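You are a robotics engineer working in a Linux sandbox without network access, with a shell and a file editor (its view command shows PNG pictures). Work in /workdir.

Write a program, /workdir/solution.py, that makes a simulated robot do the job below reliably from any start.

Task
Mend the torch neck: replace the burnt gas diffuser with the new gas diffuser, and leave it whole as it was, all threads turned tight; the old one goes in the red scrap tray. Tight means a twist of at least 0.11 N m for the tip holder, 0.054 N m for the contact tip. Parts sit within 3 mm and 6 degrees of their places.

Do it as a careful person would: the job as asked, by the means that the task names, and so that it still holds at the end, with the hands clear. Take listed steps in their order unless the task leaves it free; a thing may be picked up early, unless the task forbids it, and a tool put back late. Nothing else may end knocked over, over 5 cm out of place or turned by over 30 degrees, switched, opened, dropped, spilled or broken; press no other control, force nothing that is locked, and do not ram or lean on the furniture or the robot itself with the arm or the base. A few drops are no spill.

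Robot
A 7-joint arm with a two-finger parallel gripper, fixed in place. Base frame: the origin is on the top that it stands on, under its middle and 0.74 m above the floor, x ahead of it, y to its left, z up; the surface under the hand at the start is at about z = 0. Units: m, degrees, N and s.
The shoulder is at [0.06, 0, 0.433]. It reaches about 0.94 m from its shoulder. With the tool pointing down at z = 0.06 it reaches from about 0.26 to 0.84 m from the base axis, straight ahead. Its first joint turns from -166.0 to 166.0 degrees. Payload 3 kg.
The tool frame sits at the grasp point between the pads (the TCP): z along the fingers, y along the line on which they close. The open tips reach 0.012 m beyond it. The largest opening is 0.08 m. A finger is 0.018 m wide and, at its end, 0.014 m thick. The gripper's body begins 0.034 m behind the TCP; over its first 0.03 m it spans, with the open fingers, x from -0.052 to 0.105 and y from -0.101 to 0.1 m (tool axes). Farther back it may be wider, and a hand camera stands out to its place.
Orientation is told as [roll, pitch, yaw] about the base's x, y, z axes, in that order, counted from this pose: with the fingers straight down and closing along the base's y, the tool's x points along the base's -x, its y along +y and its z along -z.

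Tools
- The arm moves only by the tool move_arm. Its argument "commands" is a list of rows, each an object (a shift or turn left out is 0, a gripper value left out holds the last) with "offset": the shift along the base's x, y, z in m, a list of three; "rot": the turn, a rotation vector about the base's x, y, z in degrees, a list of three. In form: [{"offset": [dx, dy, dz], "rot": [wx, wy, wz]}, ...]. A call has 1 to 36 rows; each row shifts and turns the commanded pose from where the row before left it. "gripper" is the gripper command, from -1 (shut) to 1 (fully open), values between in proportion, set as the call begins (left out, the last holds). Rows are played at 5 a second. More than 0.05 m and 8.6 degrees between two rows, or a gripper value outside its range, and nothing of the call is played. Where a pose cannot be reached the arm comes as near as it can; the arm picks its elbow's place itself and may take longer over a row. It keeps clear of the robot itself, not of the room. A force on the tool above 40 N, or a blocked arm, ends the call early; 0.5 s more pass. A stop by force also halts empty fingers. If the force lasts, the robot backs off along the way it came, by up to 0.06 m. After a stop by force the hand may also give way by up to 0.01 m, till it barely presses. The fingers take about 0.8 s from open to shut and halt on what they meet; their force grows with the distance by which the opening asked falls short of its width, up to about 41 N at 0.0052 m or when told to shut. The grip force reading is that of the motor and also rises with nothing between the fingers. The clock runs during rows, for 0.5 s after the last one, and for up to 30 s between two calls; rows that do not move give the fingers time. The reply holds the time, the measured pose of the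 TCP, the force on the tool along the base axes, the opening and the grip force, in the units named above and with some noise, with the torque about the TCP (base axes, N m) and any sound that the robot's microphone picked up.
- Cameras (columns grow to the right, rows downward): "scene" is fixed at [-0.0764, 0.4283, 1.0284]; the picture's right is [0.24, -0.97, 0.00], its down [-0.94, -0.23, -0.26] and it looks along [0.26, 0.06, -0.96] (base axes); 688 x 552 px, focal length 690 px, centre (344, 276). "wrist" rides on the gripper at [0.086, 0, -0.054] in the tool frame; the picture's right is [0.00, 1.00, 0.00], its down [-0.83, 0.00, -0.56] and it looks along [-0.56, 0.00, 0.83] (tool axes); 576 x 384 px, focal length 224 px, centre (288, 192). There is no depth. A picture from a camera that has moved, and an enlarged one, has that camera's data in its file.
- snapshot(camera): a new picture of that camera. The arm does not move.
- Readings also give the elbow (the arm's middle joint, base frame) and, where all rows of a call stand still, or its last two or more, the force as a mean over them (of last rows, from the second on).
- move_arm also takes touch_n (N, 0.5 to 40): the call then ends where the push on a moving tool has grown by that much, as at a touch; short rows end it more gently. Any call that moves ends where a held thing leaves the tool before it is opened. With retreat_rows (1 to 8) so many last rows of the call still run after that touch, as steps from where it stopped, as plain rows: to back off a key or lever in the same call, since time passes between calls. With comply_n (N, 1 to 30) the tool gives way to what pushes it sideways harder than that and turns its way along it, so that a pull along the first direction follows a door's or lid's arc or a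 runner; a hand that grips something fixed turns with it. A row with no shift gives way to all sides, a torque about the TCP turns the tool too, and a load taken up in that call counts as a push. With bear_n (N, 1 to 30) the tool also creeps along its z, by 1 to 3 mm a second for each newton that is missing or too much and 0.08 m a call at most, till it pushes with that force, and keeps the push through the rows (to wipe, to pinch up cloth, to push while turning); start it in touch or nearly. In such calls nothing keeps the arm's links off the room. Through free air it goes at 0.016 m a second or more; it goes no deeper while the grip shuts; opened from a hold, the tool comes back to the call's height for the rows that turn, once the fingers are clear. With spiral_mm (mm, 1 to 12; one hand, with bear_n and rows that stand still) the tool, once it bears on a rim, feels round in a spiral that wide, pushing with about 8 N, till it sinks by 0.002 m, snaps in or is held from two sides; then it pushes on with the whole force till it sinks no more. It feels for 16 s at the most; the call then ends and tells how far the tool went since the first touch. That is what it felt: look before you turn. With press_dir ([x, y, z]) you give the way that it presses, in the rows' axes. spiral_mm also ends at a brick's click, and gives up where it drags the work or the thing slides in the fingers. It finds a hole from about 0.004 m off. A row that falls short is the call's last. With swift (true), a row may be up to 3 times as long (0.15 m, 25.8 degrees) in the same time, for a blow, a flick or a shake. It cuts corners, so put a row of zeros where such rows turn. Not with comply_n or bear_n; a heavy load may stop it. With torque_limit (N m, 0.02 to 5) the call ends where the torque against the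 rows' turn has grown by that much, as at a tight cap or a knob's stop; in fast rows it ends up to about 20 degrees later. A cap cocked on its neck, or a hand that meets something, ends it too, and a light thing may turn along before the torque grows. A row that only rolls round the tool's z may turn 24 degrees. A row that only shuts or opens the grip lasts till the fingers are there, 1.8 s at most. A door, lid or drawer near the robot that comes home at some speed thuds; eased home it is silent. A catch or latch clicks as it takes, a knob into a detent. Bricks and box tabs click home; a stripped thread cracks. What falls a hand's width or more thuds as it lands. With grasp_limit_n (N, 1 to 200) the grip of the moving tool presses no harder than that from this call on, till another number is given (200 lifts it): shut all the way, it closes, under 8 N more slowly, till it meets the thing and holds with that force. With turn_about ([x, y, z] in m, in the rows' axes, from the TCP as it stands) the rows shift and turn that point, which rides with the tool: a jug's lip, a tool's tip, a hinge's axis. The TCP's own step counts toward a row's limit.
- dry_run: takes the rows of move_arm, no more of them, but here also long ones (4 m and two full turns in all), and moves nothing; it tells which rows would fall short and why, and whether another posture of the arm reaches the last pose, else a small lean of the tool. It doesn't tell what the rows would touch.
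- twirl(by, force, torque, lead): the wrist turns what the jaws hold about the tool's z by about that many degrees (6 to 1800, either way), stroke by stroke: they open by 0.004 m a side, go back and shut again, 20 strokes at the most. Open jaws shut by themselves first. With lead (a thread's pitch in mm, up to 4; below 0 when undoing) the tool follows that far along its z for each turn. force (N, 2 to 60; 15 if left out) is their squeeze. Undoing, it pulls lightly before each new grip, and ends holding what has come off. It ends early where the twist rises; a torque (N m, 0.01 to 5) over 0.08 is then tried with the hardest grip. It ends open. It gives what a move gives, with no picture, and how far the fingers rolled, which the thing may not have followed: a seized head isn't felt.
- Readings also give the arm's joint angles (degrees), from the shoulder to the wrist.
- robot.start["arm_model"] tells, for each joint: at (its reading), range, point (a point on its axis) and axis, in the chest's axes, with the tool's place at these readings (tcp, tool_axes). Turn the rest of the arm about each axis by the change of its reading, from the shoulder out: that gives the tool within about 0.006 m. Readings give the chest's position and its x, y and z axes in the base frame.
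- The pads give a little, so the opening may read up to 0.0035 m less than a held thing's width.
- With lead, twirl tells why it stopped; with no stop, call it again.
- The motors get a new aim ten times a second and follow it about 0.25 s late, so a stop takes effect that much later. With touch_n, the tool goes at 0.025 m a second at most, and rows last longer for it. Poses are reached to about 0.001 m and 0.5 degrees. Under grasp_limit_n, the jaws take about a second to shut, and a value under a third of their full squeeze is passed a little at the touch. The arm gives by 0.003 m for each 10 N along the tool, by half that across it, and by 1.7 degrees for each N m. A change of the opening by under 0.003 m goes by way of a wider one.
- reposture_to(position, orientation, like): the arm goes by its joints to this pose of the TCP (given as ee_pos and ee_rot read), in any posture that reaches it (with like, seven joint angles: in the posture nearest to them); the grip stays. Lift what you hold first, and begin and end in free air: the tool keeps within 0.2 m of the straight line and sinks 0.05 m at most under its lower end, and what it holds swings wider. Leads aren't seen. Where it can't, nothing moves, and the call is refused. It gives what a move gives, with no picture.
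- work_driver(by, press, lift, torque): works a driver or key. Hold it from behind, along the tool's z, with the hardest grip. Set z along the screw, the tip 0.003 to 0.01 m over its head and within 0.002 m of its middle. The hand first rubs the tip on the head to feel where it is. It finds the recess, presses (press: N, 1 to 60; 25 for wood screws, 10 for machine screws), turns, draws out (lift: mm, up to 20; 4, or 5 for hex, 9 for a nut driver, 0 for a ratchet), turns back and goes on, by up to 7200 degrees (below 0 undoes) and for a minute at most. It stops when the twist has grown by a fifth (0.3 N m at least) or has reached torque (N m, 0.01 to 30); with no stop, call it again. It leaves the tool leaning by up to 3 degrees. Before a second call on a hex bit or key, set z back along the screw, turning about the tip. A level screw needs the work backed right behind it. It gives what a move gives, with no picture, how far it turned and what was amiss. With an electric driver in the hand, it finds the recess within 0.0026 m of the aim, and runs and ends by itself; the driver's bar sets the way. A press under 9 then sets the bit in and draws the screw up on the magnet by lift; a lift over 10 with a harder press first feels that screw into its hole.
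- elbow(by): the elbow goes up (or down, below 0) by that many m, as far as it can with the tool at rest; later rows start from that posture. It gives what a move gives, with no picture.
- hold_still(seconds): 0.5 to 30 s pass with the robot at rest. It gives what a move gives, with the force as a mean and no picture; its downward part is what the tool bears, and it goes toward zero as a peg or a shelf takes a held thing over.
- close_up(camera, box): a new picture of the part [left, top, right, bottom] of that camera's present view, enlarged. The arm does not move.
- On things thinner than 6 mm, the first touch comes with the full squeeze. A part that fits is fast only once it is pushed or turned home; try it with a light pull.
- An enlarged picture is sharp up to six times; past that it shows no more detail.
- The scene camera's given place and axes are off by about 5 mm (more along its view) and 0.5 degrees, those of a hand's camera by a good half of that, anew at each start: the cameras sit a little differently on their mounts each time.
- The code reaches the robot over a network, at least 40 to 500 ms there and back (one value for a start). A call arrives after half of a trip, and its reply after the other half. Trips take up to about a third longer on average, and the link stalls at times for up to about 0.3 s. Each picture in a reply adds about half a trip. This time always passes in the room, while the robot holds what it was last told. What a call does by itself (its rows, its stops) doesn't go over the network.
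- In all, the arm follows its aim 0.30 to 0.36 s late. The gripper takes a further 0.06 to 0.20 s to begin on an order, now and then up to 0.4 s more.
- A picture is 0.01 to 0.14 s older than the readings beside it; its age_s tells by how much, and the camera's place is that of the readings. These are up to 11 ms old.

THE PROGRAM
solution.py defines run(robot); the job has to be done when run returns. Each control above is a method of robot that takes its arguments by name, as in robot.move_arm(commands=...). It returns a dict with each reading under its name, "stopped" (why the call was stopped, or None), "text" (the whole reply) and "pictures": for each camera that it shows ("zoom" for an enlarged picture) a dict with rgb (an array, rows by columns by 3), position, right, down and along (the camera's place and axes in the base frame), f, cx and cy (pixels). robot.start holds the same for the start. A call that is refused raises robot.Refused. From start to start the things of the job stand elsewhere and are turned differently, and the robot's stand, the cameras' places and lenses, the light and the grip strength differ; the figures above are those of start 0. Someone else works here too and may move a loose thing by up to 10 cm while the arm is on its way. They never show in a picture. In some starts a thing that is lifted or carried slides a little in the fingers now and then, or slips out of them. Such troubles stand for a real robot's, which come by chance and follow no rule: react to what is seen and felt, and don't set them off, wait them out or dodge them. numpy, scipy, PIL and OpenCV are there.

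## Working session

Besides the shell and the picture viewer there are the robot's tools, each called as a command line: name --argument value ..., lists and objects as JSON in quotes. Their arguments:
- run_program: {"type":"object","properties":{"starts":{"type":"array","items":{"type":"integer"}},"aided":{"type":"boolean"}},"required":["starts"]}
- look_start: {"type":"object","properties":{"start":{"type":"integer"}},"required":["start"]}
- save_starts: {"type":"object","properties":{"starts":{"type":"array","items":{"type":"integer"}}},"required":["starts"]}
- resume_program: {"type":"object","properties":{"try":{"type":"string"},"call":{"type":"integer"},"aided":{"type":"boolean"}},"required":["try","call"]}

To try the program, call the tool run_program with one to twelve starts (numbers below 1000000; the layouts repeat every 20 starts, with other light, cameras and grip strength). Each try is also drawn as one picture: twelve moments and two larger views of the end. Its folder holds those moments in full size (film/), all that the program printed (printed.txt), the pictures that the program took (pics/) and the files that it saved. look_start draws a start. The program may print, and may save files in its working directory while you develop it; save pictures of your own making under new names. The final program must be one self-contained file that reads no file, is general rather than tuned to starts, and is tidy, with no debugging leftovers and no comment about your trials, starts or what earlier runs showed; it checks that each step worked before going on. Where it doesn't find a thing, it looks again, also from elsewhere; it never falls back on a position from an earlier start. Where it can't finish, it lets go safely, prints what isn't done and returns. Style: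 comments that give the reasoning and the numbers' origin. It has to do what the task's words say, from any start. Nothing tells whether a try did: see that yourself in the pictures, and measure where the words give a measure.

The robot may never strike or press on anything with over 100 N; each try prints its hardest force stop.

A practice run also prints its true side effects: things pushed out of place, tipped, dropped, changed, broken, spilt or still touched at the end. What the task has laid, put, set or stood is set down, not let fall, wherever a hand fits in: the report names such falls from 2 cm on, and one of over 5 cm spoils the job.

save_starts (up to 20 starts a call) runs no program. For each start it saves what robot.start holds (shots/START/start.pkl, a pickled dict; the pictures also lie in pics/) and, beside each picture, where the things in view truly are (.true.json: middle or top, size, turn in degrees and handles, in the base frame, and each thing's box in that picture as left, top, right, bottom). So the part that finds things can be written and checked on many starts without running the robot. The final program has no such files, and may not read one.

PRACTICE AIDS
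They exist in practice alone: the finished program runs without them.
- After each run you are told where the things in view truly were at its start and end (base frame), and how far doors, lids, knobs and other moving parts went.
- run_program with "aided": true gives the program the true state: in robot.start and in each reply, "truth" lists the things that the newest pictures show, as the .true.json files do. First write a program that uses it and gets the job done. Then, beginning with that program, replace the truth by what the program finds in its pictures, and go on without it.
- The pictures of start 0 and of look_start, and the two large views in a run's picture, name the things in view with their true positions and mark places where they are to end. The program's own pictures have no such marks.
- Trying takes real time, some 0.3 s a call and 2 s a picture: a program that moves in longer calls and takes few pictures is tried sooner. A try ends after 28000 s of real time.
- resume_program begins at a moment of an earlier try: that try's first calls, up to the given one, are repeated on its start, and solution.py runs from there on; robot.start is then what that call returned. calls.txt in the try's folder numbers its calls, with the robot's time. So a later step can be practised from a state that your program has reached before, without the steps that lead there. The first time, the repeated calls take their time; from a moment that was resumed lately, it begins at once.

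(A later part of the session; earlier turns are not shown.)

```bash
cd /workdir/work && cat src/f_job* | head -520
```

```text
# ---------------------------------------------------------------- the job

# The holder's thread: 1.25 mm a turn, four turns deep. A stroke is whole sixths of a turn, to meet the flats again.
PITCH, THREAD_DEPTH, STROKE = 0.00125, 0.005, 240.0
# Twice the six strokes that it takes.
MOST_STROKES = 12
# After a stop by torque the wrist springs back 3 degrees and takes the thread along; the pads take up 2 more.
SPRING_BACK = 5.0
# Room between jaw and part when open.
JAW_PLAY = 0.006
# The contact tip's width, and the TCP's height over the holder's foot at which the pads meet only the tip.
TIP_WIDTH, TIP_GRIP = 0.0115, 0.042
# A shove this long takes a part from the torch's neck to beyond its plate.
SHOVE = 0.07
# The arm's stated reach is 0.02 m more than its comfortable one. Down at the bench, most of that may be used.
STRETCH = 0.015


def crowding(pose, width, solids, play=JAW_PLAY):
    """A cost for the arm's stretch, and for what the hand and the fingers, open for that width or shut on it, lack
    of a comfortable clearance; None if they would touch or the arm could not get there and lift from there."""
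    stretch = overreach(pose)
    fingers = min(finger_gap(pose, opening, solids) for opening in {width, width + 2 * play})
    if fingers < 0.0005 or not 0 <= stretch < STRETCH or overreach(pose.moved(LIFT * UP)):
        return None
    hand = hand_gap(pose, solids)
    return 500 * stretch + 3000 * (max(0.012 - hand, 0) + 2 * max(0.005 - fingers, 0)) if hand > 0.003 else None


def standing_lean(part, hold):
    """The lean nearest to upright at which hand and camera clear the bench, if the part then stays up."""
    for tilt in range(0, part.steady + 1, 5):
        pitch = hold.lean - tilt * np.sign(hold.lean)
        heights = Pose(None, 0.0, pitch).axes[2]
        if (HAND @ heights).min() - (part.points(hold) @ heights).min() > 0.005 and abs(pitch) < 80:
            return pitch
    return None


class Mender(Workplace):
    """Handles the parts. While one is in the hand, it is held, and hold tells how."""

    def __init__(self, robot):
        super().__init__(robot)
        self.tries = 0

    # ---- gripping and letting go

    def open_for(self, width):
        self.arm.open(width + 2 * JAW_PLAY)

    def grip(self, part):
        """Shuts the jaws on the part. The pads' give and the holder's corners make the width vary by 0.0025 m;
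        a lying part may be caught where it is thinner."""
        arm = self.arm
        arm.shut()
        part.known = False
        if not (part.width - 0.003 if stands(part) else EMPTY) < arm.width < part.span(arm.axes) + 0.003:
            raise Trouble(f'the jaws did not get the {part.name}')
        self.held, self.hold, arm.holding = part, part.hold_in(arm.p, arm.axes), True
        self.searched[part] = 0

    def release(self):
        arm, part = self.arm, self.held
        part.rests(self.held_foot(), arm.axes @ self.hold.axis)
        self.held = self.hold = None
        self.open_for(part.width)

    def check_hold(self):
        """Looks at the held part. A slide of under 0.006 m is taken up by feeling for the touch; after a longer
        one, or a swing that the part would not right by itself, the way has to be planned anew."""
        arm, part, before = self.arm, self.held, self.hold
        picture = Picture(self.robot.snapshot(camera='wrist')['pictures']['wrist'], arm.axes @ self.camera_error)
        seen = part.fit_held(picture, arm.p, arm.axes, before)
        hold = Hold((seen.foot - arm.p) @ arm.axes * [1, 0, 1], unit(seen.axis @ arm.axes * [1, 0, 1]))
        slide = abs(hold.foot @ hold.axis - before.foot @ before.axis)
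        if seen.score > GOOD_MATCH and (slide > 0.006 or abs(hold.lean - before.lean) > part.steady + 3):
            self.hold = hold
            raise Trouble(f'the {part.name} has slid in the fingers')

    def holding_pose(self, foot, yaw):
        """The downward pose that puts the held part's foot there."""
        pose = Pose(foot, yaw)
        return pose.moved(-pose.axes @ self.hold.foot)

    def held_foot(self):
        return self.arm.p + self.arm.axes @ self.hold.foot

    # ---- taking parts from the bench

    def tip_heights(self, part):
        """How low the fingertips may go: to 0.0015 m over the part's floor, or over a higher one beside it if they
        then still reach down to a lying part's axis, or 0.006 m below a standing part's top."""
        middle = part.middle(part)
        floor, highest = self.floor(middle), part.foot[2] + part.height - 0.006 if stands(part) else middle[2]
        return 0.0015 + np.array([floor] + [height for height in FLOORS.values() if floor < height < highest - 0.001])

    def grip_poses(self, part, turned, heights):
        """Places for the hand, turned like that, with their costs."""
        tips = (finger_points(part.span(turned.axes) + 2 * JAW_PLAY) @ turned.axes[2]).min()
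        grips = (part.grip,) if stands(part) else part.lying_grips
        asides = (0, -0.003, 0.003) if stands(part) or part.short else (0,)
        for height, along, aside in product(heights, grips, asides):
            point = part.foot + along * part.axis + aside * heading(turned.yaw)
            pose = turned._replace(p=at_height(point, max(point[2], height - tips)))
            yield 1000 * (abs(aside) + 3 * (height - heights[0])) + AWKWARD * (along != grips[0]), pose

    def lead_in(self, part, pose):
        """The pose from which the part is looked at before that grasp."""
        return pose.backed(VIEW_GAP + max(part.height - part.grip, 0) * stands(part))

    def grasp_cost(self, part, pose, solids):
        """A standing part is best gripped upright; a lying one with a lean towards its top end, so that the opposite
        lean stands it up, and failing that anyhow, to be laid down in the open."""
        skew = abs(part.axis @ pose.axes[:, 1])
        if stands(part):
            cost = AWKWARD * bool(pose.pitch or pose.roll) + abs(pose.pitch) / 2
        else:
            lean, by_its_ends = standing_lean(part, part.hold_in(pose.p, pose.axes)), skew > np.sqrt(0.5)
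            cost = CLUMSY + abs(pose.pitch) / 2 if lean is None or by_its_ends else abs(lean) / 2
        blind = not in_view(part.middle(part), self.lead_in(part, pose).p + pose.axes @ self.camera, solids)
        return cost + 60 * skew + DOUBTFUL * blind + self.turning_cost(pose.yaw)

    def grasps(self, part, orientations):
        """Options for gripping the part: the best one for each of these orientations."""
        solids, itself, heights, options = self.solids(part), [Solid(part.points(part))], self.tip_heights(part), []
        for turned in orientations:
            found = []
            for cost, pose in self.grip_poses(part, turned, heights):
                crowded = crowding(pose, part.span(pose.axes), solids)
                if crowded is not None and hand_gap(pose, itself) > 0.002:
                    found.append((cost + crowded + self.grasp_cost(part, pose, solids), pose))
                    if not crowded:
                        break
            options += sorted(found, key=cost_of)[:1]
        return options

    def all_grasps(self, part):
        """A part may be gripped with a lean if it is far off or hemmed in. The jaws turn it square as they shut, so
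        they may be rolled a little to a short standing one, and askew to a lying one. A short one that lies may also
        be taken by its ends: it then comes down lying again, but in the open."""
        leans = [(pitch, 0) for pitch in range(-30, 51, 10 if stands(part) else 5)]
        yaws = yaws_like(self.square_yaw(part), part.foot, 10)
        if stands(part):
            leans += [(0, roll) for roll in (10, -10, 15, -15) if part.short]
        else:
            skews = abs(wrap(2 * (yaws - bearing(part.axis)))) / 2
            fitting = (skews < 20) | (skews > 65) if part.short else skews < 35
            yaws = [*yaws_like(bearing(part.axis), part.foot, 180), *yaws[fitting]]
        return self.grasps(part, [Pose(None, yaw, *lean) for yaw, lean in product(yaws, leans)])

    def take_from_bench(self, part, grasps):
        """Looks at the part from just above, since it may have been moved meanwhile, and grips it if it is there."""
        arm, foot, axis = self.arm, part.foot, part.axis
        self.open_for(part.width)
        pose = self.approach(grasps, partial(self.lead_in, part))
        self.look_closely(part)
        if part.short and part.axis @ axis < 0:
            # Ring and diffuser look the same from both ends.
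            part.foot, part.axis = part.foot + part.height * part.axis, -part.axis
        if not part.known or part.axis @ axis < 0.9 or np.linalg.norm(part.foot - foot) > 0.015:
            part.known = False
            raise Trouble(f'the {part.name} is not where it was')
        turn = 0.0 if stands(part) else wrap(bearing(part.axis) - bearing(axis))
        poses = cheapest(self.grasps(part, [pose._replace(yaw=pose.yaw + turn)]))
        if not poses:
            raise Trouble(f'the {part.name} needs another grip')
        self.open_for(part.span(poses[0].axes))
        arm.go(self.lead_in(part, poses[0]).backed(-0.01))
        if arm.go(poses[0], step=0.004, rest=1, touch_n=5) and np.linalg.norm(arm.p - poses[0].p) > 0.003:
            raise Trouble(f'the fingers met something beside the {part.name}')
        self.grip(part)
        arm.go(arm.aim.backed(LIFT), step=0.01)
        self.tries = 0

    def shoving_poses(self, part, side, way):
        """Options for setting the shut fingertips down 0.004 m behind the part, with a flat face towards that side,
        such that they can go that way."""
        solids, itself, options = self.solids(part), [Solid(part.points(part))], []
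        middle = part.middle(part)
        behind = middle + (((part.points(part) - middle) @ heading(side)).min() - 0.018) * heading(side)
        for yaw, pitch, aside, height in product(yaws_like(side, middle, 90), range(-30, 51, 10), (0, -0.006, 0.006),
                                                 self.tip_heights(part)):
            pose = Pose(behind + aside * heading(side + 90), yaw, pitch).backed(FINGER_REACH)
            pose = pose.at_height(height - (finger_points(0.0) @ pose.axes[2]).min())
            costs = list(takewhile(lambda cost: cost is not None,
                                   (crowding(pose.moved(step * way / 4), 0.0, solids, 0.0) for step in range(5))))
            if len(costs) == 5 and min(hand_gap(pose, itself), finger_gap(pose, 0.0, itself)) > 0.002 \
                    and not self.mishaps_at(pose):
                options.append((max(costs) + 1000 * (height + abs(aside)) + self.turning_cost(yaw), pose))
        return options

    def shove(self, part):
        """Pushes a hemmed-in part towards the open bench; tells whether there was room for that. By their friction
        the fingers can take it along 30 degrees aslant, as off a wall."""
        arm, solids, goals = self.arm, self.solids(part), self.parking_places()[:60]
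        low = self.under(part.middle(part)) + 0.003 * UP
        sides = self.square_yaw(part) + np.arange(0, 360, 30)
        if not stands(part) and not part.short:
            sides = [*sides[::3], *bearing(part.axis) + np.arange(0, 360, 90)]
        pushes = [(side, length * heading(side + slant))
                  for side, slant, length in product(sides, (0, 30, -30), (SHOVE, SHOVE / 2))]
        for side, way in sorted(pushes, key=lambda push: np.linalg.norm(goals - low - push[1], axis=1).min()):
            options = in_view(low, low + way, solids) and self.shoving_poses(part, side, way)
            if options:
                break
        else:
            return False
        arm.open(0.0)
        pose = self.approach(options, partial(self.lead_in, part))
        self.shunned.append(pose)
        part.known = False
        if not arm.go(pose, step=0.004, rest=1, touch_n=5):
            arm.go(pose.moved(way), step=0.004, rest=1, touch_n=8)
        arm.go(arm.aim.backed(LIFT), step=0.01)
        self.open_for(part.width)
        return True

    # ---- setting parts down

    def settings(self, place, pitches, cost):
        """Options for setting the held part down with its middle over that place; the first pitch is the best."""
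        part, solids, options = self.held, self.solids(), []
        lowest = np.vstack([self.load, finger_points(part.width)])
        for yaw, pitch in product(yaws_like(self.arm.aim.yaw, place, 20), pitches):
            pose = Pose(self.under(place), yaw, pitch)
            pose = pose.moved(-at_height(pose.axes @ part.middle(self.hold), (lowest @ pose.axes[2]).min()))
            crowded = crowding(pose.moved(0.001 * UP), part.width, solids)
            if crowded is not None:
                options.append((cost + crowded + self.turning_cost(yaw) + abs(pitch - pitches[0]) / 2, pose))
        return options

    def feel_down(self, pose):
        """Feels down at 0.01 m/s, which overshoots a touch by about 10 N: to 0.012 m under that pose, and on while
        palm and camera clear the bench. Tells whether it touched down; 0.012 m too early, it has met something else."""
        lowest = min(pose.p[2] - 0.012, max(0.003 - (HAND @ pose.axes[2]).min(), 0.0))
        return self.arm.go(pose.at_height(lowest), step=0.002, touch_n=3) and self.arm.p[2] - pose.p[2] < 0.012

    def lower(self, pose):
        """Sets the held part down, and sees where it is."""
        arm, part = self.arm, self.held
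        if not self.feel_down(pose):
            # The part may not sit in the fingers as it seemed to: at the worst, it hangs down from them by its end.
            self.hold = Hold(part.height * UP, -UP)
            raise Trouble(f'the {part.name} did not touch down where it should')
        self.release()
        arm.go(arm.aim.at_height(part.points(part)[:, 2].max() + VIEW_GAP), step=0.02, rest=1)
        if not self.look_closely(part):
            self.search(part)

    def parking_places(self):
        """Bare bench near the torch and in easy reach, best first: 0.05 m from everything for the fingers, 0.12 m
        from anything tall for the palm, and 0.15 m from wherever the palm has to come down later."""
        places = patch(self.torch, 0.4, 0.02)
        places = np.column_stack([places, np.zeros(len(places))])
        around = places[:, None] + np.array([0.05 * heading(angle) for angle in range(0, 360, 45)])
        bare = np.max([picture.at(picture.colours['bench'], around) for picture, _ in self.overviews], axis=0)
        span = np.linalg.norm((places - SHOULDER)[:, :2], axis=1)
        places = places[(bare.min(axis=1) > 0.5) & (span > 0.36) & (span < 0.66)]
        solids = self.solids() + PEDESTAL
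        room = [solid.distance(places + 0.003 * UP) - 0.05 for solid in solids]
        room += [solid.distance(places + 0.05 * UP) - 0.12 for solid in solids if solid.high[2] > 0.04]
        room += [np.linalg.norm(places[:, :2] - other[:2], axis=1) - 0.15
                 for other in [self.places[TRAY]] + [part.foot for part in self.parts if part.known]]
        cost = np.linalg.norm(places - self.torch, axis=1) - 5 * np.minimum(np.min(room, axis=0), 0)
        return places[np.argsort(cost)]

    def carry_to_parking(self):
        """Goes over a parking place and gives the pose that stands the held part there; if the grip does not allow
        that, the one that lays it down, top end to the robot."""
        part, hold, options = self.held, self.hold, []
        lean = standing_lean(part, hold)
        pitches = (hold.lean - 90 * np.sign(hold.lean)) * np.array([1, 0.7, 0.4]) if lean is None else [lean]
        for rank, place in enumerate(self.parking_places()[:60:12]):
            options += [(cost + 30 * (pose.axes @ hold.axis) @ unit(place), pose)
                        for cost, pose in self.settings(place, pitches, 3 * rank)]
        pose = self.approach(options, lambda pose: pose.moved(LIFT * UP))
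        self.check_hold()
        return pose

    def park(self):
        part = self.held
        self.lower(self.carry_to_parking())
        return self.on_bench(part)

    def find_tray(self):
        """Looks for the tray from where the hand is, and else from above; under the hand, half of it is hidden."""
        last = self.places[TRAY]
        for picture, _ in chain([(self.snap(), None)], self.overviews_round(at_height(last, 0.0))):
            pose, score = TRAY.find([picture], last, 0.2)
            if score > 0.2:
                return pose
        raise Failure('the scrap tray is not to be seen')

    def tray_settings(self):
        """Options for setting the held part down in the tray: in its middle, or off it or leaning if that is far.
        A lean gains reach but lowers the forearm onto the torch, so the steps have to be fine."""
        tray, options = self.places[TRAY], []
        lean = self.hold.lean if abs(self.hold.lean) < 45 else self.arm.aim.pitch
        pitches = lean + np.array(sorted(range(-24, 25, 6), key=abs))
        for offset in grid((-0.03, 0.03), (-0.015, 0.015), (0, 0), 0.015):
            options += self.settings(placed(offset, tray, tray[2]), pitches, 500 * np.linalg.norm(offset))
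        return options

    def scrap(self):
        """Sets the held part down in the tray, after a look from 0.11 m at where the tray is now."""
        self.approach(self.tray_settings(), lambda pose: pose.moved(0.11 * UP))
        self.places[TRAY] = self.find_tray()
        self.lower(self.approach(self.tray_settings(), lambda pose: pose.moved(LIFT * UP)))
        return self.in_tray(self.burnt)

    # ---- work on the torch

    def clear_height(self):
        """The height of what is on the torch."""
        return max([STEM_TOP] + [part.foot[2] + part.height for part in self.parts if self.on_torch(part)])

    def first_yaw(self, yaw):
        """The lowest yaw over the torch that is whole sixths of a turn from this one."""
        return yaws_like(yaw, self.torch, 60)[0]

    def regrip(self, yaw, undone=THREAD_DEPTH):
        """Opens, rolls to that yaw and grips the holder again. However the pads have slid, it rests no more than
        that far over its seat."""
        arm, holder = self.arm, self.holder
        self.release()
        holder.rests(at_height(self.torch, np.clip(holder.foot[2], holder.seat, holder.seat + undone)))
        pose = Pose(holder.foot + holder.grip * UP, arm.aim.yaw)
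        arm.play([pose] + line(pose, pose._replace(yaw=yaw), turn=24))
        self.grip(holder)

    def screw(self, degrees, pace, press=0.0, **options):
        """Turns the holder about the torch's axis by pace degrees a row, following its thread; tells whether a
        twist stopped it. After a jolt, the next stroke carries on."""
        arm, foot = self.arm, at_height(self.torch, self.held_foot()[2] - press)
        turns = np.linspace(0, degrees, int(np.ceil(abs(degrees) / pace)) + 1)
        poses = [self.holding_pose(foot + turn / 360 * PITCH * UP, arm.aim.yaw + turn) for turn in turns]
        try:
            return arm.play(poses, **options)
        except Jolt:
            return False

    def unscrew(self):
        """Undoes stroke by stroke, until the holder follows a light pull. Of that lift, the arm's sticking and its
        give may take up 0.005 m."""
        arm = self.arm
        first = self.first_yaw(arm.aim.yaw)
        for _ in range(MOST_STROKES):
            self.screw(first + STROKE - arm.aim.yaw, 24)
            height = arm.p[2]
            if not arm.shift(0.008, step=0.001, touch_n=8) and arm.p[2] - height > 0.003:
                return
            self.regrip(first)
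        raise Trouble('the tip holder does not come off')

    def take_from_torch(self, part):
        arm = self.arm
        # The holder has two flats square to a yaw of 30 degrees from the torch's plate.
        yaws = [self.first_yaw(self.places[TORCH][2] + 30)] if part is self.holder else \
            yaws_like(arm.aim.yaw, self.torch, 30)
        self.open_for(part.width)
        pose = self.approach([(self.turning_cost(yaw), Pose(part.foot + part.grip * UP, yaw)) for yaw in yaws],
                             lambda pose: pose.at_height(self.clear_height() + FINGER_REACH + CLEARANCE))
        if arm.go(pose, step=0.005, rest=1, touch_n=8):
            part.known = False
            raise Trouble(f'the fingers met something over the {part.name}')
        if part.short:
            # What lies beneath is just as wide: fingers that reach too low would take it along.
            arm.make_up_height()
        self.grip(part)
        if part is self.holder:
            self.unscrew()
        arm.give_way()
        # Slowly at first: the nozzle's push fit lets go at about 10 N.
        arm.shift(0.012, step=0.002)
        arm.shift(self.clear_height() + LIFT - self.held_foot()[2], step=0.01)

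    def thread_on(self, depth, yaws, push=0):
        """Lowers the held part over the stem until its foot is at that height; a push fit gets its push. Where the
        part meets a rim on the way, it feels round for the opening. The lowest rim is 0.006 m over the seat, so a
        part that goes no deeper and is under 0.0045 m short has only slid in the fingers."""
        arm, part, clear = self.arm, self.held, self.clear_height() + LIFT
        pose = self.approach([(self.turning_cost(yaw), self.holding_pose(at_height(self.torch, depth), yaw))
                              for yaw in yaws], lambda pose: pose.moved((clear - depth) * UP))
        self.check_hold()
        for _ in range(4):
            if not arm.go(arm.aim.at_height(pose.p[2] - 0.01), step=0.002, touch_n=6):
                break
            if push and arm.p[2] - pose.p[2] < 0.012:
                arm.go(arm.aim.at_height(pose.p[2] - 0.01), step=0.001, touch_n=push)
            short = arm.p[2] - pose.p[2]
            if short < 0.0025 or 'snap' in arm.reply['text']:
                return
            arm.play([arm.aim] * 5, bear_n=8, spiral_mm=4)
            if np.linalg.norm((arm.p - pose.p)[:2]) > 0.005:
                break
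            if arm.p[2] - pose.p[2] > short - 0.001:
                if short < 0.0045:
                    return
                break
        arm.go(arm.aim.at_height(pose.p[2] + clear - depth), step=0.004)
        raise Trouble(f'the {part.name} does not go on')

    def leave_on_torch(self):
        """Lets go, and tells whether the part is seen on its seat. The pictures tell a height on the torch to
        0.002 m; what is not home is 0.005 m or more too high."""
        part = self.held
        self.release()
        self.arm.go(self.arm.aim.at_height(self.clear_height() + FINGER_REACH + CLEARANCE), step=0.01)
        self.search(part)
        return self.on_torch(part) and abs(part.foot[2] - part.seat) < 0.003

    def slip_on(self):
        """Puts the held part on its seat; the nozzle snaps home at about 10 N."""
        self.thread_on(self.held.seat, yaws_like(self.arm.aim.yaw, self.torch, 30), 16 * (self.held is self.nozzle))
        return self.leave_on_torch()

    def tighten_holder(self):
        """Turns the seated holder on beyond the 0.11 N m asked for, and tells whether it held against that. The
        torque's noise is 0.02 N m, and the pads slip at about 0.25 N m."""
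        tight = False
        for limit in (0.13, 0.18):
            self.regrip(self.first_yaw(self.arm.aim.yaw) + 120, undone=0.0)
            tight |= self.screw(-50, 2, torque_limit=limit)
        self.screw(-SPRING_BACK, 2)
        return tight

    def screw_on(self):
        """Runs the holder in until it seats, and tightens it."""
        highest = bearing(self.torch - SHOULDER) + YAW_RANGE[1]
        self.thread_on(self.holder.seat + THREAD_DEPTH, highest - np.array([10, 35, 60]))
        for stroke in range(MOST_STROKES):
            # The thread takes under a press, and the seat is six strokes in. A stop comes 0.3 s late: slow down for it.
            if stroke < 5:
                self.screw(-STROKE, 24, press=0.0015 * (stroke == 0))
            elif self.screw(-STROKE, 8, torque_limit=0.06) and self.tighten_holder():
                return self.leave_on_torch()
            self.regrip(self.first_yaw(self.arm.aim.yaw) + STROKE)
        raise Trouble('the tip holder does not get tight')

    def tighten_tip(self):
        """Turns the contact tip on until it holds against twice the 0.054 N m asked for; tells whether it did."""
        arm = self.arm
        self.open_for(TIP_WIDTH)
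        point = at_height(self.torch, self.holder.seat + TIP_GRIP)
        pose = self.approach([(abs(turn - 90), Pose(point, bearing(self.torch) + turn)) for turn in (90, 45, 0)],
                             lambda pose: pose.moved(0.04 * UP))
        arm.go(pose, step=0.005, rest=1, touch_n=8)
        arm.shut()
        if abs(arm.width - TIP_WIDTH) > 0.0025:
            raise Trouble('the jaws did not get the contact tip')
        tight = arm.go(pose._replace(yaw=pose.yaw - 70), turn=2, torque_limit=0.11)
        arm.go(arm.aim._replace(yaw=arm.aim.yaw - SPRING_BACK), turn=2)
        self.open_for(TIP_WIDTH)
        arm.shift(0.04, step=0.01)
        return tight

    # ---- the whole

    def take(self, part):
        """Takes the part from wherever it is, once everything that is still needed is accounted for."""
        for other in (part, self.nozzle, self.holder, self.ring, self.new):
            if not other.known:
                self.search(other)
        if self.on_torch(part):
            self.take_from_torch(part)
            return
        self.tries += 1
        grasps = self.all_grasps(part)
        # Where there is no grasp, or three in a row have failed, the part has to be moved first.
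        if (not grasps or self.tries % 4 == 0) and self.shove(part):
            return
        if not grasps:
            part.known = False
            raise Trouble(f'there is no way to grip the {part.name}')
        self.take_from_bench(part, grasps)

    def bring(self, part, put):
        """One round of taking a part and putting it; tells whether it was then seen in its place. A part goes on
        the torch only if it is freshly gripped and upright; otherwise the next round parks it first."""
        to_torch = put in (self.slip_on, self.screw_on)
        if self.held and (to_torch or self.held is not part):
            self.park()
        if not self.held:
            self.take(part)
        return self.held is part and not (to_torch and abs(self.hold.lean) > 3) and put()

    def get_clear(self):
        """Backs off after a trouble, with the part unless it has left the fingers or is on the torch's stem."""
        arm, part = self.arm, self.held
        on_stem = part and self.over_torch(self.held_foot()) and self.held_foot()[2] < self.clear_height()
        if part and (on_stem or not arm.holding):
            self.release()
            part.known = False
            # A fallen part rolls for a while.
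            self.robot.hold_still(seconds=3)
        elif not part:
            arm.open(arm.opening)
        path = line(arm.aim, within_reach(arm.aim.moved(LIFT * UP) if self.held else arm.aim.backed(0.06)), 0.01)
        if arm.p[2] < 0.25 and arm.can_play(path):
            arm.play(path)

    def persist(self, step):
        """Repeats a step until it tells that it is done, getting clear after each trouble. A trouble that has come
        five times is not chance."""
        troubles, troubled = Counter(), False
        for _ in range(20):
            try:
                if troubled:
                    self.get_clear()
                troubled = False
                if step():
                    return
            except (Trouble, self.robot.Refused) as trouble:
                troubles[str(trouble)] += 1
                if troubles[str(trouble)] == 5:
                    raise Failure(trouble) from trouble
                print(f'Trying again: {trouble}.')
                self.shunned.append(self.goal)
                troubled = True
```

```bash
cd /workdir/work && cat src/f_job* | tail -50; cat src/d_room.py; cat src/z_nozzle.py src/z_drops.py; cat t_roll2.py
```

```text
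                    raise Failure(trouble) from trouble
                print(f'Trying again: {trouble}.')
                self.shunned.append(self.goal)
                troubled = True
        raise Failure('it went wrong time and again')

    def withdraw(self):
        """Sets down what is still in the hand and takes the hand up, clear of everything."""
        if self.held:
            self.feel_down(self.carry_to_parking())
            self.release()
        self.rise()
        return True

    def steps(self):
        return [('survey the bench', self.survey),
                ('find the new diffuser', partial(self.search, self.new)),
                ('take the nozzle off', partial(self.bring, self.nozzle, self.park)),
                ('unscrew the tip holder', partial(self.bring, self.holder, self.park)),
                ('take the spatter ring off', partial(self.bring, self.ring, self.park)),
                ('scrap the burnt diffuser', partial(self.bring, self.burnt, self.scrap)),
                ('put the new diffuser on', partial(self.bring, self.new, self.slip_on)),
                ('put the spatter ring on', partial(self.bring, self.ring, self.slip_on)),
                ('screw the tip holder tight', partial(self.bring, self.holder, self.screw_on)),
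                ('tighten the contact tip', self.tighten_tip),
                ('push the nozzle on', partial(self.bring, self.nozzle, self.slip_on))]

    def mend(self):
        """Does the steps in their order, and gives the names of those that are not done."""
        undone, steps = [], self.steps()
        for number, (name, step) in enumerate(steps):
            try:
                self.persist(step)
            except Failure as failure:
                print(f'Cannot {name}: {failure}.')
                # The torch can be mended without the burnt diffuser, once that is off; every other step is needed.
                if 'scrap' not in name or self.on_torch(self.burnt):
                    return undone + [name for name, _ in steps[number:]]
                undone.append(name)
        return undone


def run(robot):
    mender = Mender(robot)
    undone = mender.mend()
    try:
        mender.persist(mender.withdraw)
    except Failure:
        undone.append('take the hand clear')
    print(f'Not done: {"; ".join(undone)}.' if undone else 'The torch is mended and the burnt diffuser is scrapped.')
# ---------------------------------------------------------------- keeping clear

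class Solid:
    """A convex obstacle."""

    def __init__(self, corners):
        self.planes = np.unique(ConvexHull(corners).equations.round(6), axis=0)
        self.low, self.high = corners.min(axis=0), corners.max(axis=0)

    def distance(self, points):
        """Distance outside the solid; at its edges it comes out somewhat too small, which is the safe side."""
        return (self.planes[:, :3] @ points.T + self.planes[:, 3:]).max(axis=0)


def placed(corners, origin, yaw):
    return corners @ spin(yaw).T + at_height(origin, 0.0)


# The robot's pedestal with its foot and its post, as measured in the scene pictures.
PEDESTAL = [Solid(box((-0.18, 0.155), (-0.135, 0.225), (0.0, 0.1))),
            Solid(box((-0.1, 0.14), (-0.1, 0.1), (0.1, 0.5))),
            Solid(box((-0.2, -0.12), (0.14, 0.22), (0.1, 1.2)))]


def grid(xs, ys, zs, step=0.014):
    """Points that fill a box."""
    return box(*(np.linspace(a, b, int(np.ceil(abs(b - a) / step)) + 1) for a, b in (xs, ys, zs)))


def shell(xs, ys, zs, step=0.009):
    """Points on the front (+z) and the sides of a box, too close for the torch's stem to pass between."""
    points = grid(xs, ys, zs, step)
    return points[(points == points.max(axis=0)).any(axis=1) | (points == points.min(axis=0))[:, :2].any(axis=1)]


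# The hand in tool axes, as measured in the scene camera's pictures: palm, the box beside it, the camera, its stalk,
# the handle over the palm and the round wrist. All reach far back, to cover the way in along the fingers too.
HAND = np.vstack([shell((-0.022, 0.022), (-0.102, 0.102), (-0.034, -0.13)),
                  shell((-0.054, -0.022), (-0.017, 0.017), (-0.046, -0.13)),
                  shell((0.074, 0.11), (-0.014, 0.014), (-0.052, -0.14)),
                  shell((0.022, 0.074), (-0.006, 0.006), (-0.07, -0.14)),
                  shell((-0.038, 0.038), (-0.088, -0.025), (-0.113, -0.18)),
                  [0.046 * heading(angle) - back * UP for angle in range(0, 360, 12)
                   for back in np.arange(0.11, 0.25, 0.012)]])


@lru_cache(maxsize=64)
def finger_points(opening):
    """The fingers in tool axes: 0.018 m wide, 0.014 m thick at their ends and twice that at the palm."""
    inner = opening / 2
    finger = np.vstack([grid((-0.009, 0.009), (inner, inner + 0.014), (FINGER_REACH, -0.008), 0.009),
                        grid((-0.011, 0.011), (inner + 0.004, inner + 0.022), (-0.02, -0.02), 0.009),
                        grid((-0.011, 0.011), (inner + 0.008, inner + 0.028), (-0.03, -0.03), 0.009)])
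    return np.vstack([finger, finger * [1, -1, 1]])


# Wrist and forearm, with z along the forearm and y along the hinge: 0.06 m thick about both axes, with a bulge to
# 0.135 m on the left.
FOREARM_SHELL = shell((-0.06, 0.06), (-0.06, 0.135), (0.06, -0.22), 0.014)


def forearm_points(pose):
    wrist, forearm, hinge = wrist_frame(pose)
    return wrist + FOREARM_SHELL @ [cross(hinge, forearm), hinge, forearm]


def gap(points, solids):
    """The least distance of the points from the solids; more than 0.04 m is of no interest."""
    points = np.asfortranarray(points)
    low, high = points.min(axis=0) - 0.04, points.max(axis=0) + 0.04
    return min([0.04] + [solid.distance(points).min() for solid in solids
                         if all(solid.low < high) and all(solid.high > low)])


def in_view(point, eye, solids):
    """Whether no solid is at the point or hides it from the eye."""
    return gap(np.linspace(point, eye, 100), solids + PEDESTAL) > 0


def hand_gap(pose, solids):
    """The least distance of palm, camera and forearm from the bench and the solids."""
    hand, forearm = HAND @ pose.axes.T + pose.p, forearm_points(pose)
    return min(hand[:, 2].min(), forearm[:, 2].min(), gap(hand, solids + PEDESTAL), gap(forearm, solids))


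def finger_gap(pose, opening, solids):
    return gap(finger_points(opening) @ pose.axes.T + pose.p, solids + PEDESTAL)


# Paths keep this clear of everything. A long part can slide down by 0.03 m before its end leaves the pads, so a
# load is lifted by the sum of both before it travels.
CLEARANCE, SLIDE = 0.015, 0.03
LIFT = CLEARANCE + SLIDE


def route(arm, goal, solids, load):
    """Up, across and down to the goal, at the lowest height where hand and load (points in tool axes) stay clear.
    Up and down, and across only if there is no other way, it will do that they stay as clear as at the path's ends."""
    def clearance(pose):
        carried = load @ pose.axes.T
        ends = pose.p + np.vstack([finger_points(arm.width) @ pose.axes.T, carried, carried - SLIDE * UP])
        return min(hand_gap(pose, solids), ends[:, 2].min(), gap(ends, solids + PEDESTAL))

    # A load travels at 0.1 m/s, half the usual speed, so that it would not roll far if it fell.
    start, step = arm.aim, 0.02 if len(load) else 0.04
    up, down = (min(CLEARANCE, clearance(end)) for end in (start, goal))
    for across in sorted({CLEARANCE, min(up, down)}, reverse=True):
        for height in np.arange(min(start.p[2], goal.p[2]), 0.5, 0.02):
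            high = [end.at_height(max(height, end.p[2])) for end in (start, goal)]
            legs = [(start, high[0], up), (*high, across), (high[1], goal, down)]
            if all(clearance(within_reach(pose)) > least - 0.001 for a, b, least in legs for pose in line(a, b, 0.02)):
                # The arm follows 0.3 s late: a row of rest keeps it from cutting a corner.
                poses = [within_reach(pose) for a, b, _ in legs for pose in line(a, b, step) + [b]]
                path = [start]
                for pose in poses[:-2] + [goal]:
                    path += line(path[-1], pose, 0.048, 8.2)
                return path[1:]
    return None




def drop_(s,k):
    j=s.job; rows=k['commands']
    if not (j.held and len(k)==1 and np.linalg.norm(np.sum([r['offset'] for r in rows],axis=0)[:2])>.06): return None
    if s.tag.split(':')[0] not in ('park','thread_on'): return None
    i=int(DROPS.pop()*(len(rows)-3))
    if i: s._r.move_arm(commands=rows[:i])
    s._r.move_arm(commands=rows[i:i+4],gripper=float((j.held.width+.012)/.04-1))
    r=dict(s._r.move_arm(commands=[{}],gripper=-1.0)); r['stopped']='the held thing left the tool'; say('   FORCED DROP',i,len(rows),r['ee_pos']); s.drops=s.__dict__.get('drops',0)+1
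    return r
Spy.drop=drop_
def run(robot):
    import io,contextlib
    spy=Spy(robot); J=Mender(spy); rng=np.random.default_rng(); out='all recovered'
    with contextlib.redirect_stdout(io.StringIO()) as text:
        try:
            J.persist(J.survey); J.persist(partial(J.search,J.new))
            for k in range(10):
                DROPS[:]=[rng.uniform(0,1)]
                J.persist(partial(J.bring,J.nozzle,J.slip_on if k%2 else J.park))
        except Failure as f: out=f"LOST {f} {spy.T['gas nozzle']['centre']}"
    print('drops',spy.__dict__.get('drops',0),out,dict(Counter(l[14:50] for l in text.getvalue().split('\n') if l and 'slipped' not in l)))


def plan_drops(robot):
    P={0:[.3072,.3082],1:[.2758,.3528],2:[.4763,.0849],3:[.0582,.5182],4:[.4325,.22],5:[.1014,.4023],6:[.0394,.5178],7:[.3983,.2508],8:[-.2262,.3423],9:[.4283,-.2212],10:[.1897,.5065],11:[.1504,.4386],12:[.3416,.3428],13:[.3488,.4159],14:[.0892,.5258],15:[.3444,.2504],16:[.4313,.1018],17:[.2648,.3657],18:[.4796,.0733],19:[.3958,.1589]}
    n=min(P,key=lambda k:np.linalg.norm(np.subtract(P[k],robot.start['ee_pos'][:2])))
    N,H,R,B,W='nozzle','tip holder','spatter ring','burnt diffuser','new diffuser'
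    plans=[[(N,'park',.5),(W,'thread_on',.4)],[(H,'park',.4),(R,'thread_on',.5)],[(R,'park',.3),(N,'thread_on',.6)],[(B,'scrap',.5),(H,'thread_on',.6)],
           [(N,'park',.25),(B,'scrap',.2)],[(W,'thread_on',.7),(H,'park',.7)]]
    say('layout',n,plans[n%6]); return list(plans[n%6])
import re,glob,numpy as np,sys
import cv2
num=r'(-?[\d.]+(?:e-?\d+)?)'
R=[]
for f in sorted(sum([glob.glob(f'/workdir/runs/{r}_*/trace.txt') for r in sys.argv[1:]],[])):
    L=open(f).read().split('\n')
    for i,l in enumerate(L):
        m=re.match(r'\s+camera \[.*?\] \[\s*'+num+r'\s+'+num+r'\s+'+num,l)
        if m: T=np.array(m.groups(),float); c,s=np.cos(np.radians(T[2])),np.sin(np.radians(T[2])); M=np.array([[c,-s],[s,c]])
        m=re.match(r'\[\d+ t=.*?\] (park|thread_on):',l)
        if m: step=m.group(1)
        m=re.search(r'FORCED DROP (\d+) (\d+) \['+num+', '+num+', '+num,l)
        if m:
            v=np.array(m.groups(),float); end=None
            for k in L[i+1:]:
                if re.match(r'\[\d+ t=.*?\] (take_from|shove|park)',k): break
                q=re.search(r'seen nozzle.*\(\['+num+', '+num+', '+num+r'\], \d+\)',k) or re.search(r'seen nozzle True \[\s*'+num+r'\s+'+num+r'\s+'+num,k) or re.search(r'MOVED gas nozzle \[.*?\] \['+num+', '+num+', '+num,k)
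                if q: end=np.array(q.groups(),float)
            if end is None: print('?',f); continue
            R.append((step,v[0]/v[1],(v[2:4]-T[:2])@M,v[4],(end[:2]-T[:2])@M,end[2],f.split('/')[-2]))
img=np.full((560,1120,3),255,np.uint8)
def px(p,k): return (int(280+560*k+p[0]*700),int(280-p[1]*700))
for k in (0,1):
    for g in np.arange(-.4,.41,.1): cv2.line(img,px((g,-.4),k),px((g,.4),k),(220,220,220)); cv2.line(img,px((-.4,g),k),px((.4,g),k),(220,220,220))
    cv2.rectangle(img,px((-.04,-.044),k),px((.1375,.044),k),(160,120,0),1)
for r in R:
    k=int(r[0]=='thread_on'); cv2.line(img,px(r[2],k),px(r[4],k),(0,0,255) if r[5]<0 else (170,170,170)); cv2.circle(img,px(r[4],k),3,(0,0,0),-1)
    if r[5]<0 or np.linalg.norm(r[2]-r[4])>.17: print(r[6],r[0],round(r[1],2),r[2].round(2),r[3],r[4].round(2),r[5])
cv2.imwrite('rolls_a.png',img); print(len(R))
```

```bash
cd /workdir/work && cat src/e_look.py
```

```text
# ---------------------------------------------------------------- knowing what is where

# The hand's camera looks 34 degrees off the fingers: with that lean it looks straight down.
CAMERA_LEAN = 34.0
# From 0.44 m it takes in 1.1 by 0.7 m of bench, and the fingers pass 0.12 m over the leaflet.
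OVERVIEW_HEIGHT = 0.44
# With a part's top this far beyond the TCP, all of it shows above the fingers.
VIEW_GAP = 0.045
# Enlarged, a part matches by 0.5 (shiny, and lying on what it mirrors) to 0.8, and clutter by under 0.4.
GOOD_MATCH, SURE_MATCH = 0.45, 0.65
# Twelve overviews show all the bench in reach twice over. If some more have led to no grip, the part is gone.
MOST_OVERVIEWS = 16
# The burnt diffuser's grey level is under 95, the new one's over 130 even in the shade.
PALE = 112
# The heights of the level faces that a part may rest on.
FLOORS = {TRAY: 0.004, TORCH: 0.008, RACK: 0.014}
# Costs rank the hand's poses, about one for a degree of lean or skew. These are for a grip after which the part has
# to be set down and taken anew, for a pose that is blind or has led to trouble, and for a grip that cannot stand
# the part up.
AWKWARD, DOUBTFUL, CLUMSY = 20, 50, 100


class Workplace:
    """The robot's knowledge of the bench, and its ways of looking and of getting about."""

    def __init__(self, robot):
        self.robot, self.arm = robot, Arm(robot)
        self.parts = self.nozzle, self.holder, self.ring, self.burnt, self.new = torch_parts()
        self.held = self.hold = None
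        self.places = {}
        self.overviews, self.searched = [], Counter()
        self.goal, self.shunned = self.arm.aim, []
        self.camera = (np.array(robot.start['pictures']['wrist']['position']) - self.arm.p) @ self.arm.axes
        self.camera_error = np.zeros(3)

    @property
    def torch(self):
        return at_height(self.places[TORCH], 0.0)

    @property
    def load(self):
        """The held part's points in tool axes."""
        return self.held.points(self.hold) if self.held else np.zeros((0, 3))

    def covers(self, fixture, places):
        """Which of these places lie on the fixture's level face."""
        if fixture not in self.places:
            return np.zeros(np.shape(places)[:-1], bool)
        pose = self.places[fixture]
        local = (places[..., :2] - pose[:2]) @ spin(pose[2])[:2, :2] - fixture.middle[:2]
        return (abs(local) < fixture.half_sizes).all(axis=-1)

    def floor(self, places):
        """The height on which a part at these places rests: bench, rack, torch plate or the tray's floor."""
        return np.max([height * self.covers(fixture, places) for fixture, height in FLOORS.items()], axis=0)

    def under(self, point):
        return at_height(point, self.floor(point))

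    def over_torch(self, point, within=0.02):
        return np.linalg.norm((point - self.torch)[:2]) < within and point[2] > 0.07

    def on_torch(self, part):
        return part.known and self.over_torch(part.foot)

    def in_tray(self, part):
        return self.covers(TRAY, part.middle(part))

    def on_bench(self, part):
        return part.known and not self.on_torch(part) and not self.in_tray(part)

    def square_yaw(self, part):
        """The yaw of the big thing nearest to the part: beside that, a hand that is square to it fits best."""
        nearest = min(self.places, key=lambda fixture: gap(part.points(part), fixture.solids(self.places[fixture])))
        return self.places[nearest][2]

    def solids(self, without=None):
        solids = [solid for fixture, pose in self.places.items() for solid in fixture.solids(pose)]
        return solids + [Solid(part.points(part)) for part in self.parts if part.known and part is not without]

    # ---- getting about

    def go_to_first(self, poses, lead_in=lambda pose: pose):
        """Goes to the lead-in of the first of these poses that room and joints allow; gives that pose, or None."""
        arm, solids = self.arm, self.solids()
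        arm.raise_elbow()
        for pose in poses:
            path = route(arm, lead_in(pose), solids, self.load)
            if path and arm.can_play(path + line(path[-1], pose)):
                self.goal = pose
                arm.arrive(path)
                return pose
        return None

    def swing_up(self):
        """A wrist that has turned over soon comes to its stop. It turns back as the fingers swing outwards past the
        forearm and in again; tells whether the hand got up that way."""
        arm, solids, upright = self.arm, self.solids(), Pose(self.arm.p, self.arm.aim.yaw)
        ahead, left, _ = heading(bearing(upright.p - SHOULDER) - upright.yaw)
        for lean in range(30, 61, 2):
            out = upright._replace(pitch=-lean * ahead, roll=lean * left)
            path = line(arm.aim, out) + line(out, upright) + line(upright, upright.at_height(OVERVIEW_HEIGHT))
            if min(hand_gap(pose, solids) for pose in path) > 0.005 and arm.can_play(path):
                arm.play(path)
                return True
        return False

    def rise(self):
        """Goes straight up; or, if a joint's stop is in the way, upright, turning and outwards."""
        top = self.arm.aim.at_height(max(self.arm.p[2], OVERVIEW_HEIGHT))
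        others = [Pose(top.p + out * heading(bearing(top.p)), top.yaw + turn)
                  for out, turn in product((0, 0.1, -0.1), (0, 60, -60))]
        if not (self.go_to_first(map(within_reach, [top] + others)) or self.swing_up()):
            raise Trouble('the hand cannot get up')

    def straighten(self, point):
        """Brings the hand high up on the way to that point, with the elbow upright. Where the forearm is hooked
        behind the robot's post, the joints find a way only by a place close to the shoulder and off to one side."""
        arm = self.arm
        goal = within_reach(Pose(0.4 * heading(bearing(point)) + OVERVIEW_HEIGHT * UP, bearing(point)))
        self.rise()
        now = bearing(arm.p - SHOULDER)
        for swing in (40, -40, 70, -70):
            if arm.reposture(goal):
                return
            arm.reposture(Pose(at_height(SHOULDER + 0.265 * heading(now + swing), 0.6), goal.yaw))
        arm.reposture(goal)

    def approach(self, options, lead_in=lambda pose: pose):
        """Of the options (cost, pose), takes the cheapest that the arm can get to, and goes as far as its lead-in.
        If the joints allow none from here, the arm first straightens its posture, high over the bench; with no
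        load to risk up there, it does so whenever it is twisted."""
        poses = cheapest([(cost + DOUBTFUL * self.mishaps_at(pose), pose) for cost, pose in options])[:60]
        pose = self.go_to_first(poses, lead_in) if self.held or not self.arm.twisted else None
        if poses and not pose:
            self.straighten(poses[0].p)
            pose = self.go_to_first(poses, lead_in)
        if not pose:
            raise Trouble('the hand cannot get there')
        return pose

    def mishaps_at(self, pose):
        return sum(pose.resembles(old) for old in self.shunned)

    def turning_cost(self, yaw):
        return abs(yaw - self.arm.aim.yaw) / 50

    # ---- taking pictures

    def hand_picture(self, data):
        """A picture of the hand's camera, in which the empty fingers and the palm are masked."""
        arm = self.arm
        fingers = finger_points(arm.width)
        hand = [fingers[fingers[:, 1] > 0], fingers[fingers[:, 1] < 0], box((-0.05, 0.02), (-0.1, 0.1), (-0.04,))]
        return Picture(data, arm.axes @ self.camera_error, [points @ arm.axes.T + arm.p for points in hand])

    def snap(self):
        return self.hand_picture(self.robot.snapshot(camera='wrist')['pictures']['wrist'])

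    def enlarge(self, wide, point, reach):
        """The surroundings of a point in the present view, enlarged; past six times there is no more detail."""
        half = np.clip(reach * wide.focal / np.linalg.norm(point - wide.eye), wide.size[1] / 12, wide.size[1] / 2 - 1)
        middle = np.clip(wide.pixels(point), half, wide.size - half)
        corners = [int(value) for value in (*(middle - half), *(middle + half))]
        return self.hand_picture(self.robot.close_up(camera='wrist', box=corners)['pictures']['zoom'])

    def overview(self, point, turn=0.0):
        """A picture straight down on that point, or from as near as the arm's reach and the wall allow, with the
        hand turned by about so much from its present yaw."""
        options, solids = [], self.solids()
        for yaw, share in product(yaws_like(0, point, 15), (1.0, 0.75, 0.5)):
            wanted = Pose(at_height(point, OVERVIEW_HEIGHT), yaw, CAMERA_LEAN)
            wanted = wanted.moved(-wanted.axes @ self.camera)
            pose = within_reach(wanted.moved((share - 1) * at_height(point - self.arm.p, 0)))
            miss = abs(abs(wrap(yaw - self.arm.aim.yaw)) - turn) / 50 + 20 * np.linalg.norm(pose.p - wanted.p)
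            if hand_gap(pose, solids) > 0.03:
                options.append((miss + self.turning_cost(yaw) / 10, pose))
        self.approach(options)
        return self.snap()

    def overviews_round(self, middle):
        """Overviews with their places: over that point both ways round, as the fingers hide a part of each picture,
        and then from its four sides."""
        sides = [(middle + 0.2 * heading(bearing(middle) + angle), 0) for angle in (180, 0, 90, 270)]
        for point, turn in [(middle, 0), (middle, 150)] + sides:
            yield self.overview(point, turn), point

    # ---- the survey

    def find_torch(self):
        """The scene camera gives a first guess unless the arm is in its way; the hand's camera has to confirm it."""
        ahead = bearing(self.arm.p)
        for turn in (0, 0, -45, 45, -90, 90):
            scene = Picture(self.robot.snapshot(camera='scene')['pictures']['scene'])
            guess, score = TORCH.find([scene], np.zeros(3), 0.9)
            point = at_height(guess, 0) if score > 0.3 and turn == 0 else 0.35 * heading(ahead + turn)
            self.straighten(point)
            pose, score = TORCH.find([self.overview(point)], point, 0.6)
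            if score > 0.4:
                return pose
        raise Failure('the torch is not to be seen')

    def survey(self):
        """Finds torch, tray, rack and leaflet. Seen whole, each scores over 0.4 a picture; look-alikes under 0.15."""
        self.overviews, self.camera_error = [], np.zeros(3)
        self.places[TORCH] = self.find_torch()
        for picture, _ in self.overviews_round(self.torch):
            self.overviews.append((picture, self.arm.axes))
            for fixture in (TORCH, TRAY, RACK, LEAFLET) if len(self.overviews) > 1 else ():
                pose, score = fixture.find([picture for picture, _ in self.overviews], self.torch, 0.6)
                if score > 0.3:
                    self.places[fixture] = pose
            if len(self.places) == 4 and len(self.overviews) > 1:
                break
        if TRAY not in self.places:
            raise Failure('the scrap tray is not to be seen')
        self.nozzle.rests(at_height(self.torch, self.nozzle.seat))
        self.calibrate()
        for part in self.parts[:4]:
            part.rests(at_height(self.torch, part.seat))
        self.new.foot = self.torch
        return True

    def calibrate(self):
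        """Looks at the nozzle from three sides. The camera's error turns with the hand and the torch does not,
        which tells both; the nozzle's size in the pictures tells the error in height."""
        nozzle, looks = self.nozzle, []
        for turn in (-45, 45, 135, 0, 90, 180):
            self.approach([(0, Pose(nozzle.foot + (nozzle.height + VIEW_GAP) * UP, bearing(self.torch) + turn))])
            picture = self.enlarge(self.snap(), nozzle.foot + 0.065 * UP, 0.05)
            seen = nozzle.fit_freely(picture, nozzle.fit_resting(picture, nozzle.foot, 0.02, level(nozzle.seat)).foot)
            if seen.score > GOOD_MATCH:
                looks.append((picture, self.arm.axes, seen.foot))
            if len(looks) == 3:
                break
        else:
            raise Trouble('the nozzle is not to be seen on the torch')
        height = np.mean([foot[2] for _, _, foot in looks])
        feet = np.array([nozzle.fit_resting(picture, foot, 0.003, level(height)).foot for picture, _, foot in looks])
        system = np.vstack([np.hstack([np.eye(3)[:, :2], -axes]) for _, axes, _ in looks])
        answer = np.linalg.lstsq(system, (feet - nozzle.seat * UP).ravel(), rcond=None)[0]
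        self.camera_error = answer[2:]
        for picture, axes in self.overviews:
            picture.eye += axes @ self.camera_error
        for fixture, pose in self.places.items():
            self.places[fixture], _ = fixture.refine([picture for picture, _ in self.overviews], [pose])
        self.places[TORCH][:2] = answer[:2]

    # ---- looking for parts

    def look_at_torch(self, part):
        """Sees whether that part is on the torch, and how high; a second look is from another side."""
        top = max(STEM_TOP, part.seat + part.height)
        for turn in (0, 90):
            self.approach([(abs(abs(yaw - self.arm.aim.yaw) - turn), Pose(at_height(self.torch, top + VIEW_GAP), yaw))
                           for yaw in yaws_like(self.arm.aim.yaw, self.torch, 30)])
            middle = at_height(self.torch, part.seat + part.height * 0.65)
            # Up and down the stem, and 0.0015 m to either side for the camera's error.
            tries = box(np.linspace(-0.0015, 0.0015, 7), np.arange(part.seat - 0.02, top, 0.0002))
            feet = self.torch + tries @ [self.arm.axes[:, 1], UP]
            scores = part.match(self.enlarge(self.snap(), middle, 0.03 + part.height / 4), feet, UP, 2.0)
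            foot = at_height(self.torch, feet[scores.argmax(), 2])
            # The stem hides some of the outline. Lower than its seat, the outline has only found the part beneath.
            if scores.max() > 0.4 and foot[2] > part.seat - 0.003:
                part.rests(foot)
                return True
        part.known = False
        return False

    def doubts(self, part, wide, picture, seen):
        """Counts the reasons to doubt a sighting. The rack's labels and the big things' edges look like lying parts,
        but the brass holder is tan and the others have no such colour all over. Ring and diffuser are alike but for
        their height, and the two diffusers but for their shade."""
        lying, middle = not stands(seen), part.middle(seen)
        twin = (self.new if part is self.ring else self.ring).fit_resting(picture, middle, 0.005, self.floor, lying)
        shares = part.colour_shares(wide, seen)
        off_colour = shares['tan'] < 0.4 if part is self.holder else sum(shares.values()) > 0.9
        return sum([lying and (off_colour or self.covers(RACK, middle)),
                    part.short and twin.score > seen.score + 0.03,
                    part is (self.burnt if part.brightness(picture, seen) > PALE else self.new)])

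    def recognise(self, part, wide, places):
        """Enlarges these places in turn until the part is seen for sure, and gives the best sighting. One doubt
        takes a sure sighting down to a good one."""
        sightings, solids = [], self.solids(part)
        for place in places:
            picture = self.enlarge(wide, place + part.height / 2 * UP, 0.027 + part.height / 2)
            for lying in (False, True):
                seen = part.fit_resting(picture, place, 0.012 + lying * part.height / 10, self.floor, lying)
                if lying and not part.short and gap(part.points(seen), solids) < 0.01:
                    # It may lean on what is beside it. That freedom alone gains up to 0.04.
                    leaning = part.fit_leaning(picture, seen, self.floor)
                    seen = best_of([seen, leaning._replace(score=leaning.score - 0.04)])
                if seen.score > GOOD_MATCH and in_view(part.middle(seen), picture.eye, solids):
                    doubts = self.doubts(part, wide, picture, seen)
                    sightings.append(seen._replace(score=seen.score - doubts * (SURE_MATCH - GOOD_MATCH)))
            if best_of(sightings).score > SURE_MATCH:
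                break
        return best_of(sightings)

    def likely_places(self, part, wide, middle):
        """The likeliest places in a wide picture, on the bench and what lies flat on it: three each for the part
        standing and lying, within 0.2 m of the middle, on the rack and beyond, so that clutter crowds nothing out."""
        places, solids = patch(middle, 0.5, 0.003), self.solids(part)
        ground = wide.at(wide.near('bench', 12), np.column_stack([places, np.zeros(len(places))]))
        places = places[(ground > 0.5) | (self.floor(places) > 0)]
        near, racked = np.linalg.norm(places - middle[:2], axis=1) < 0.2, self.covers(RACK, places)
        for lying, some in product((False, True), (near & ~racked, racked, ~near & ~racked)):
            yield from islice((place for place in part.suspects(wide, places[some], self.floor, lying)
                               if in_view(place + part.radius * UP, wide.eye, solids)), 3)

    def look_closely(self, part):
        """Looks, from where the hand is, at where the part should be; tells whether it is seen there."""
        seen = self.recognise(part, self.snap(), [self.under(part.middle(part))])
        part.known = False
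        if seen.score > GOOD_MATCH:
            part.rests(seen.foot, seen.axis)
        return part.known

    def follow_loose_things(self, picture):
        """Tray and leaflet may have been moved; one picture that shows them well tells their places to 0.003 m."""
        for fixture in {TRAY, LEAFLET} & set(self.places):
            pose, score = fixture.find([picture], self.places[fixture], 0.2)
            if score > 0.3:
                self.places[fixture] = pose

    def search(self, part):
        """Looks for a part on the torch, if it may have fallen there, then from above its last place and above the
        torch. The more pictures have shown nothing better, the weaker a sighting will do."""
        last, sightings = part.foot, []
        for middle in (last, self.torch):
            # The hand travels up to 0.15 m before a slip stops it.
            if self.over_torch(last, 0.15) and self.look_at_torch(part):
                return True
            for number, (wide, point) in enumerate(self.overviews_round(at_height(middle, 0.0))):
                self.searched[part] += 1
                if self.searched[part] > MOST_OVERVIEWS:
                    raise Failure(f'the {part.name} is not to be got back')
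                self.follow_loose_things(wide)
                sightings.append(self.recognise(part, wide, self.likely_places(part, wide, point)))
                seen = best_of(sightings)
                if seen.score > max(SURE_MATCH - 0.07 * number, GOOD_MATCH):
                    part.rests(seen.foot, seen.axis)
                    return True
        raise Failure(f'the {part.name} is not to be seen')
```

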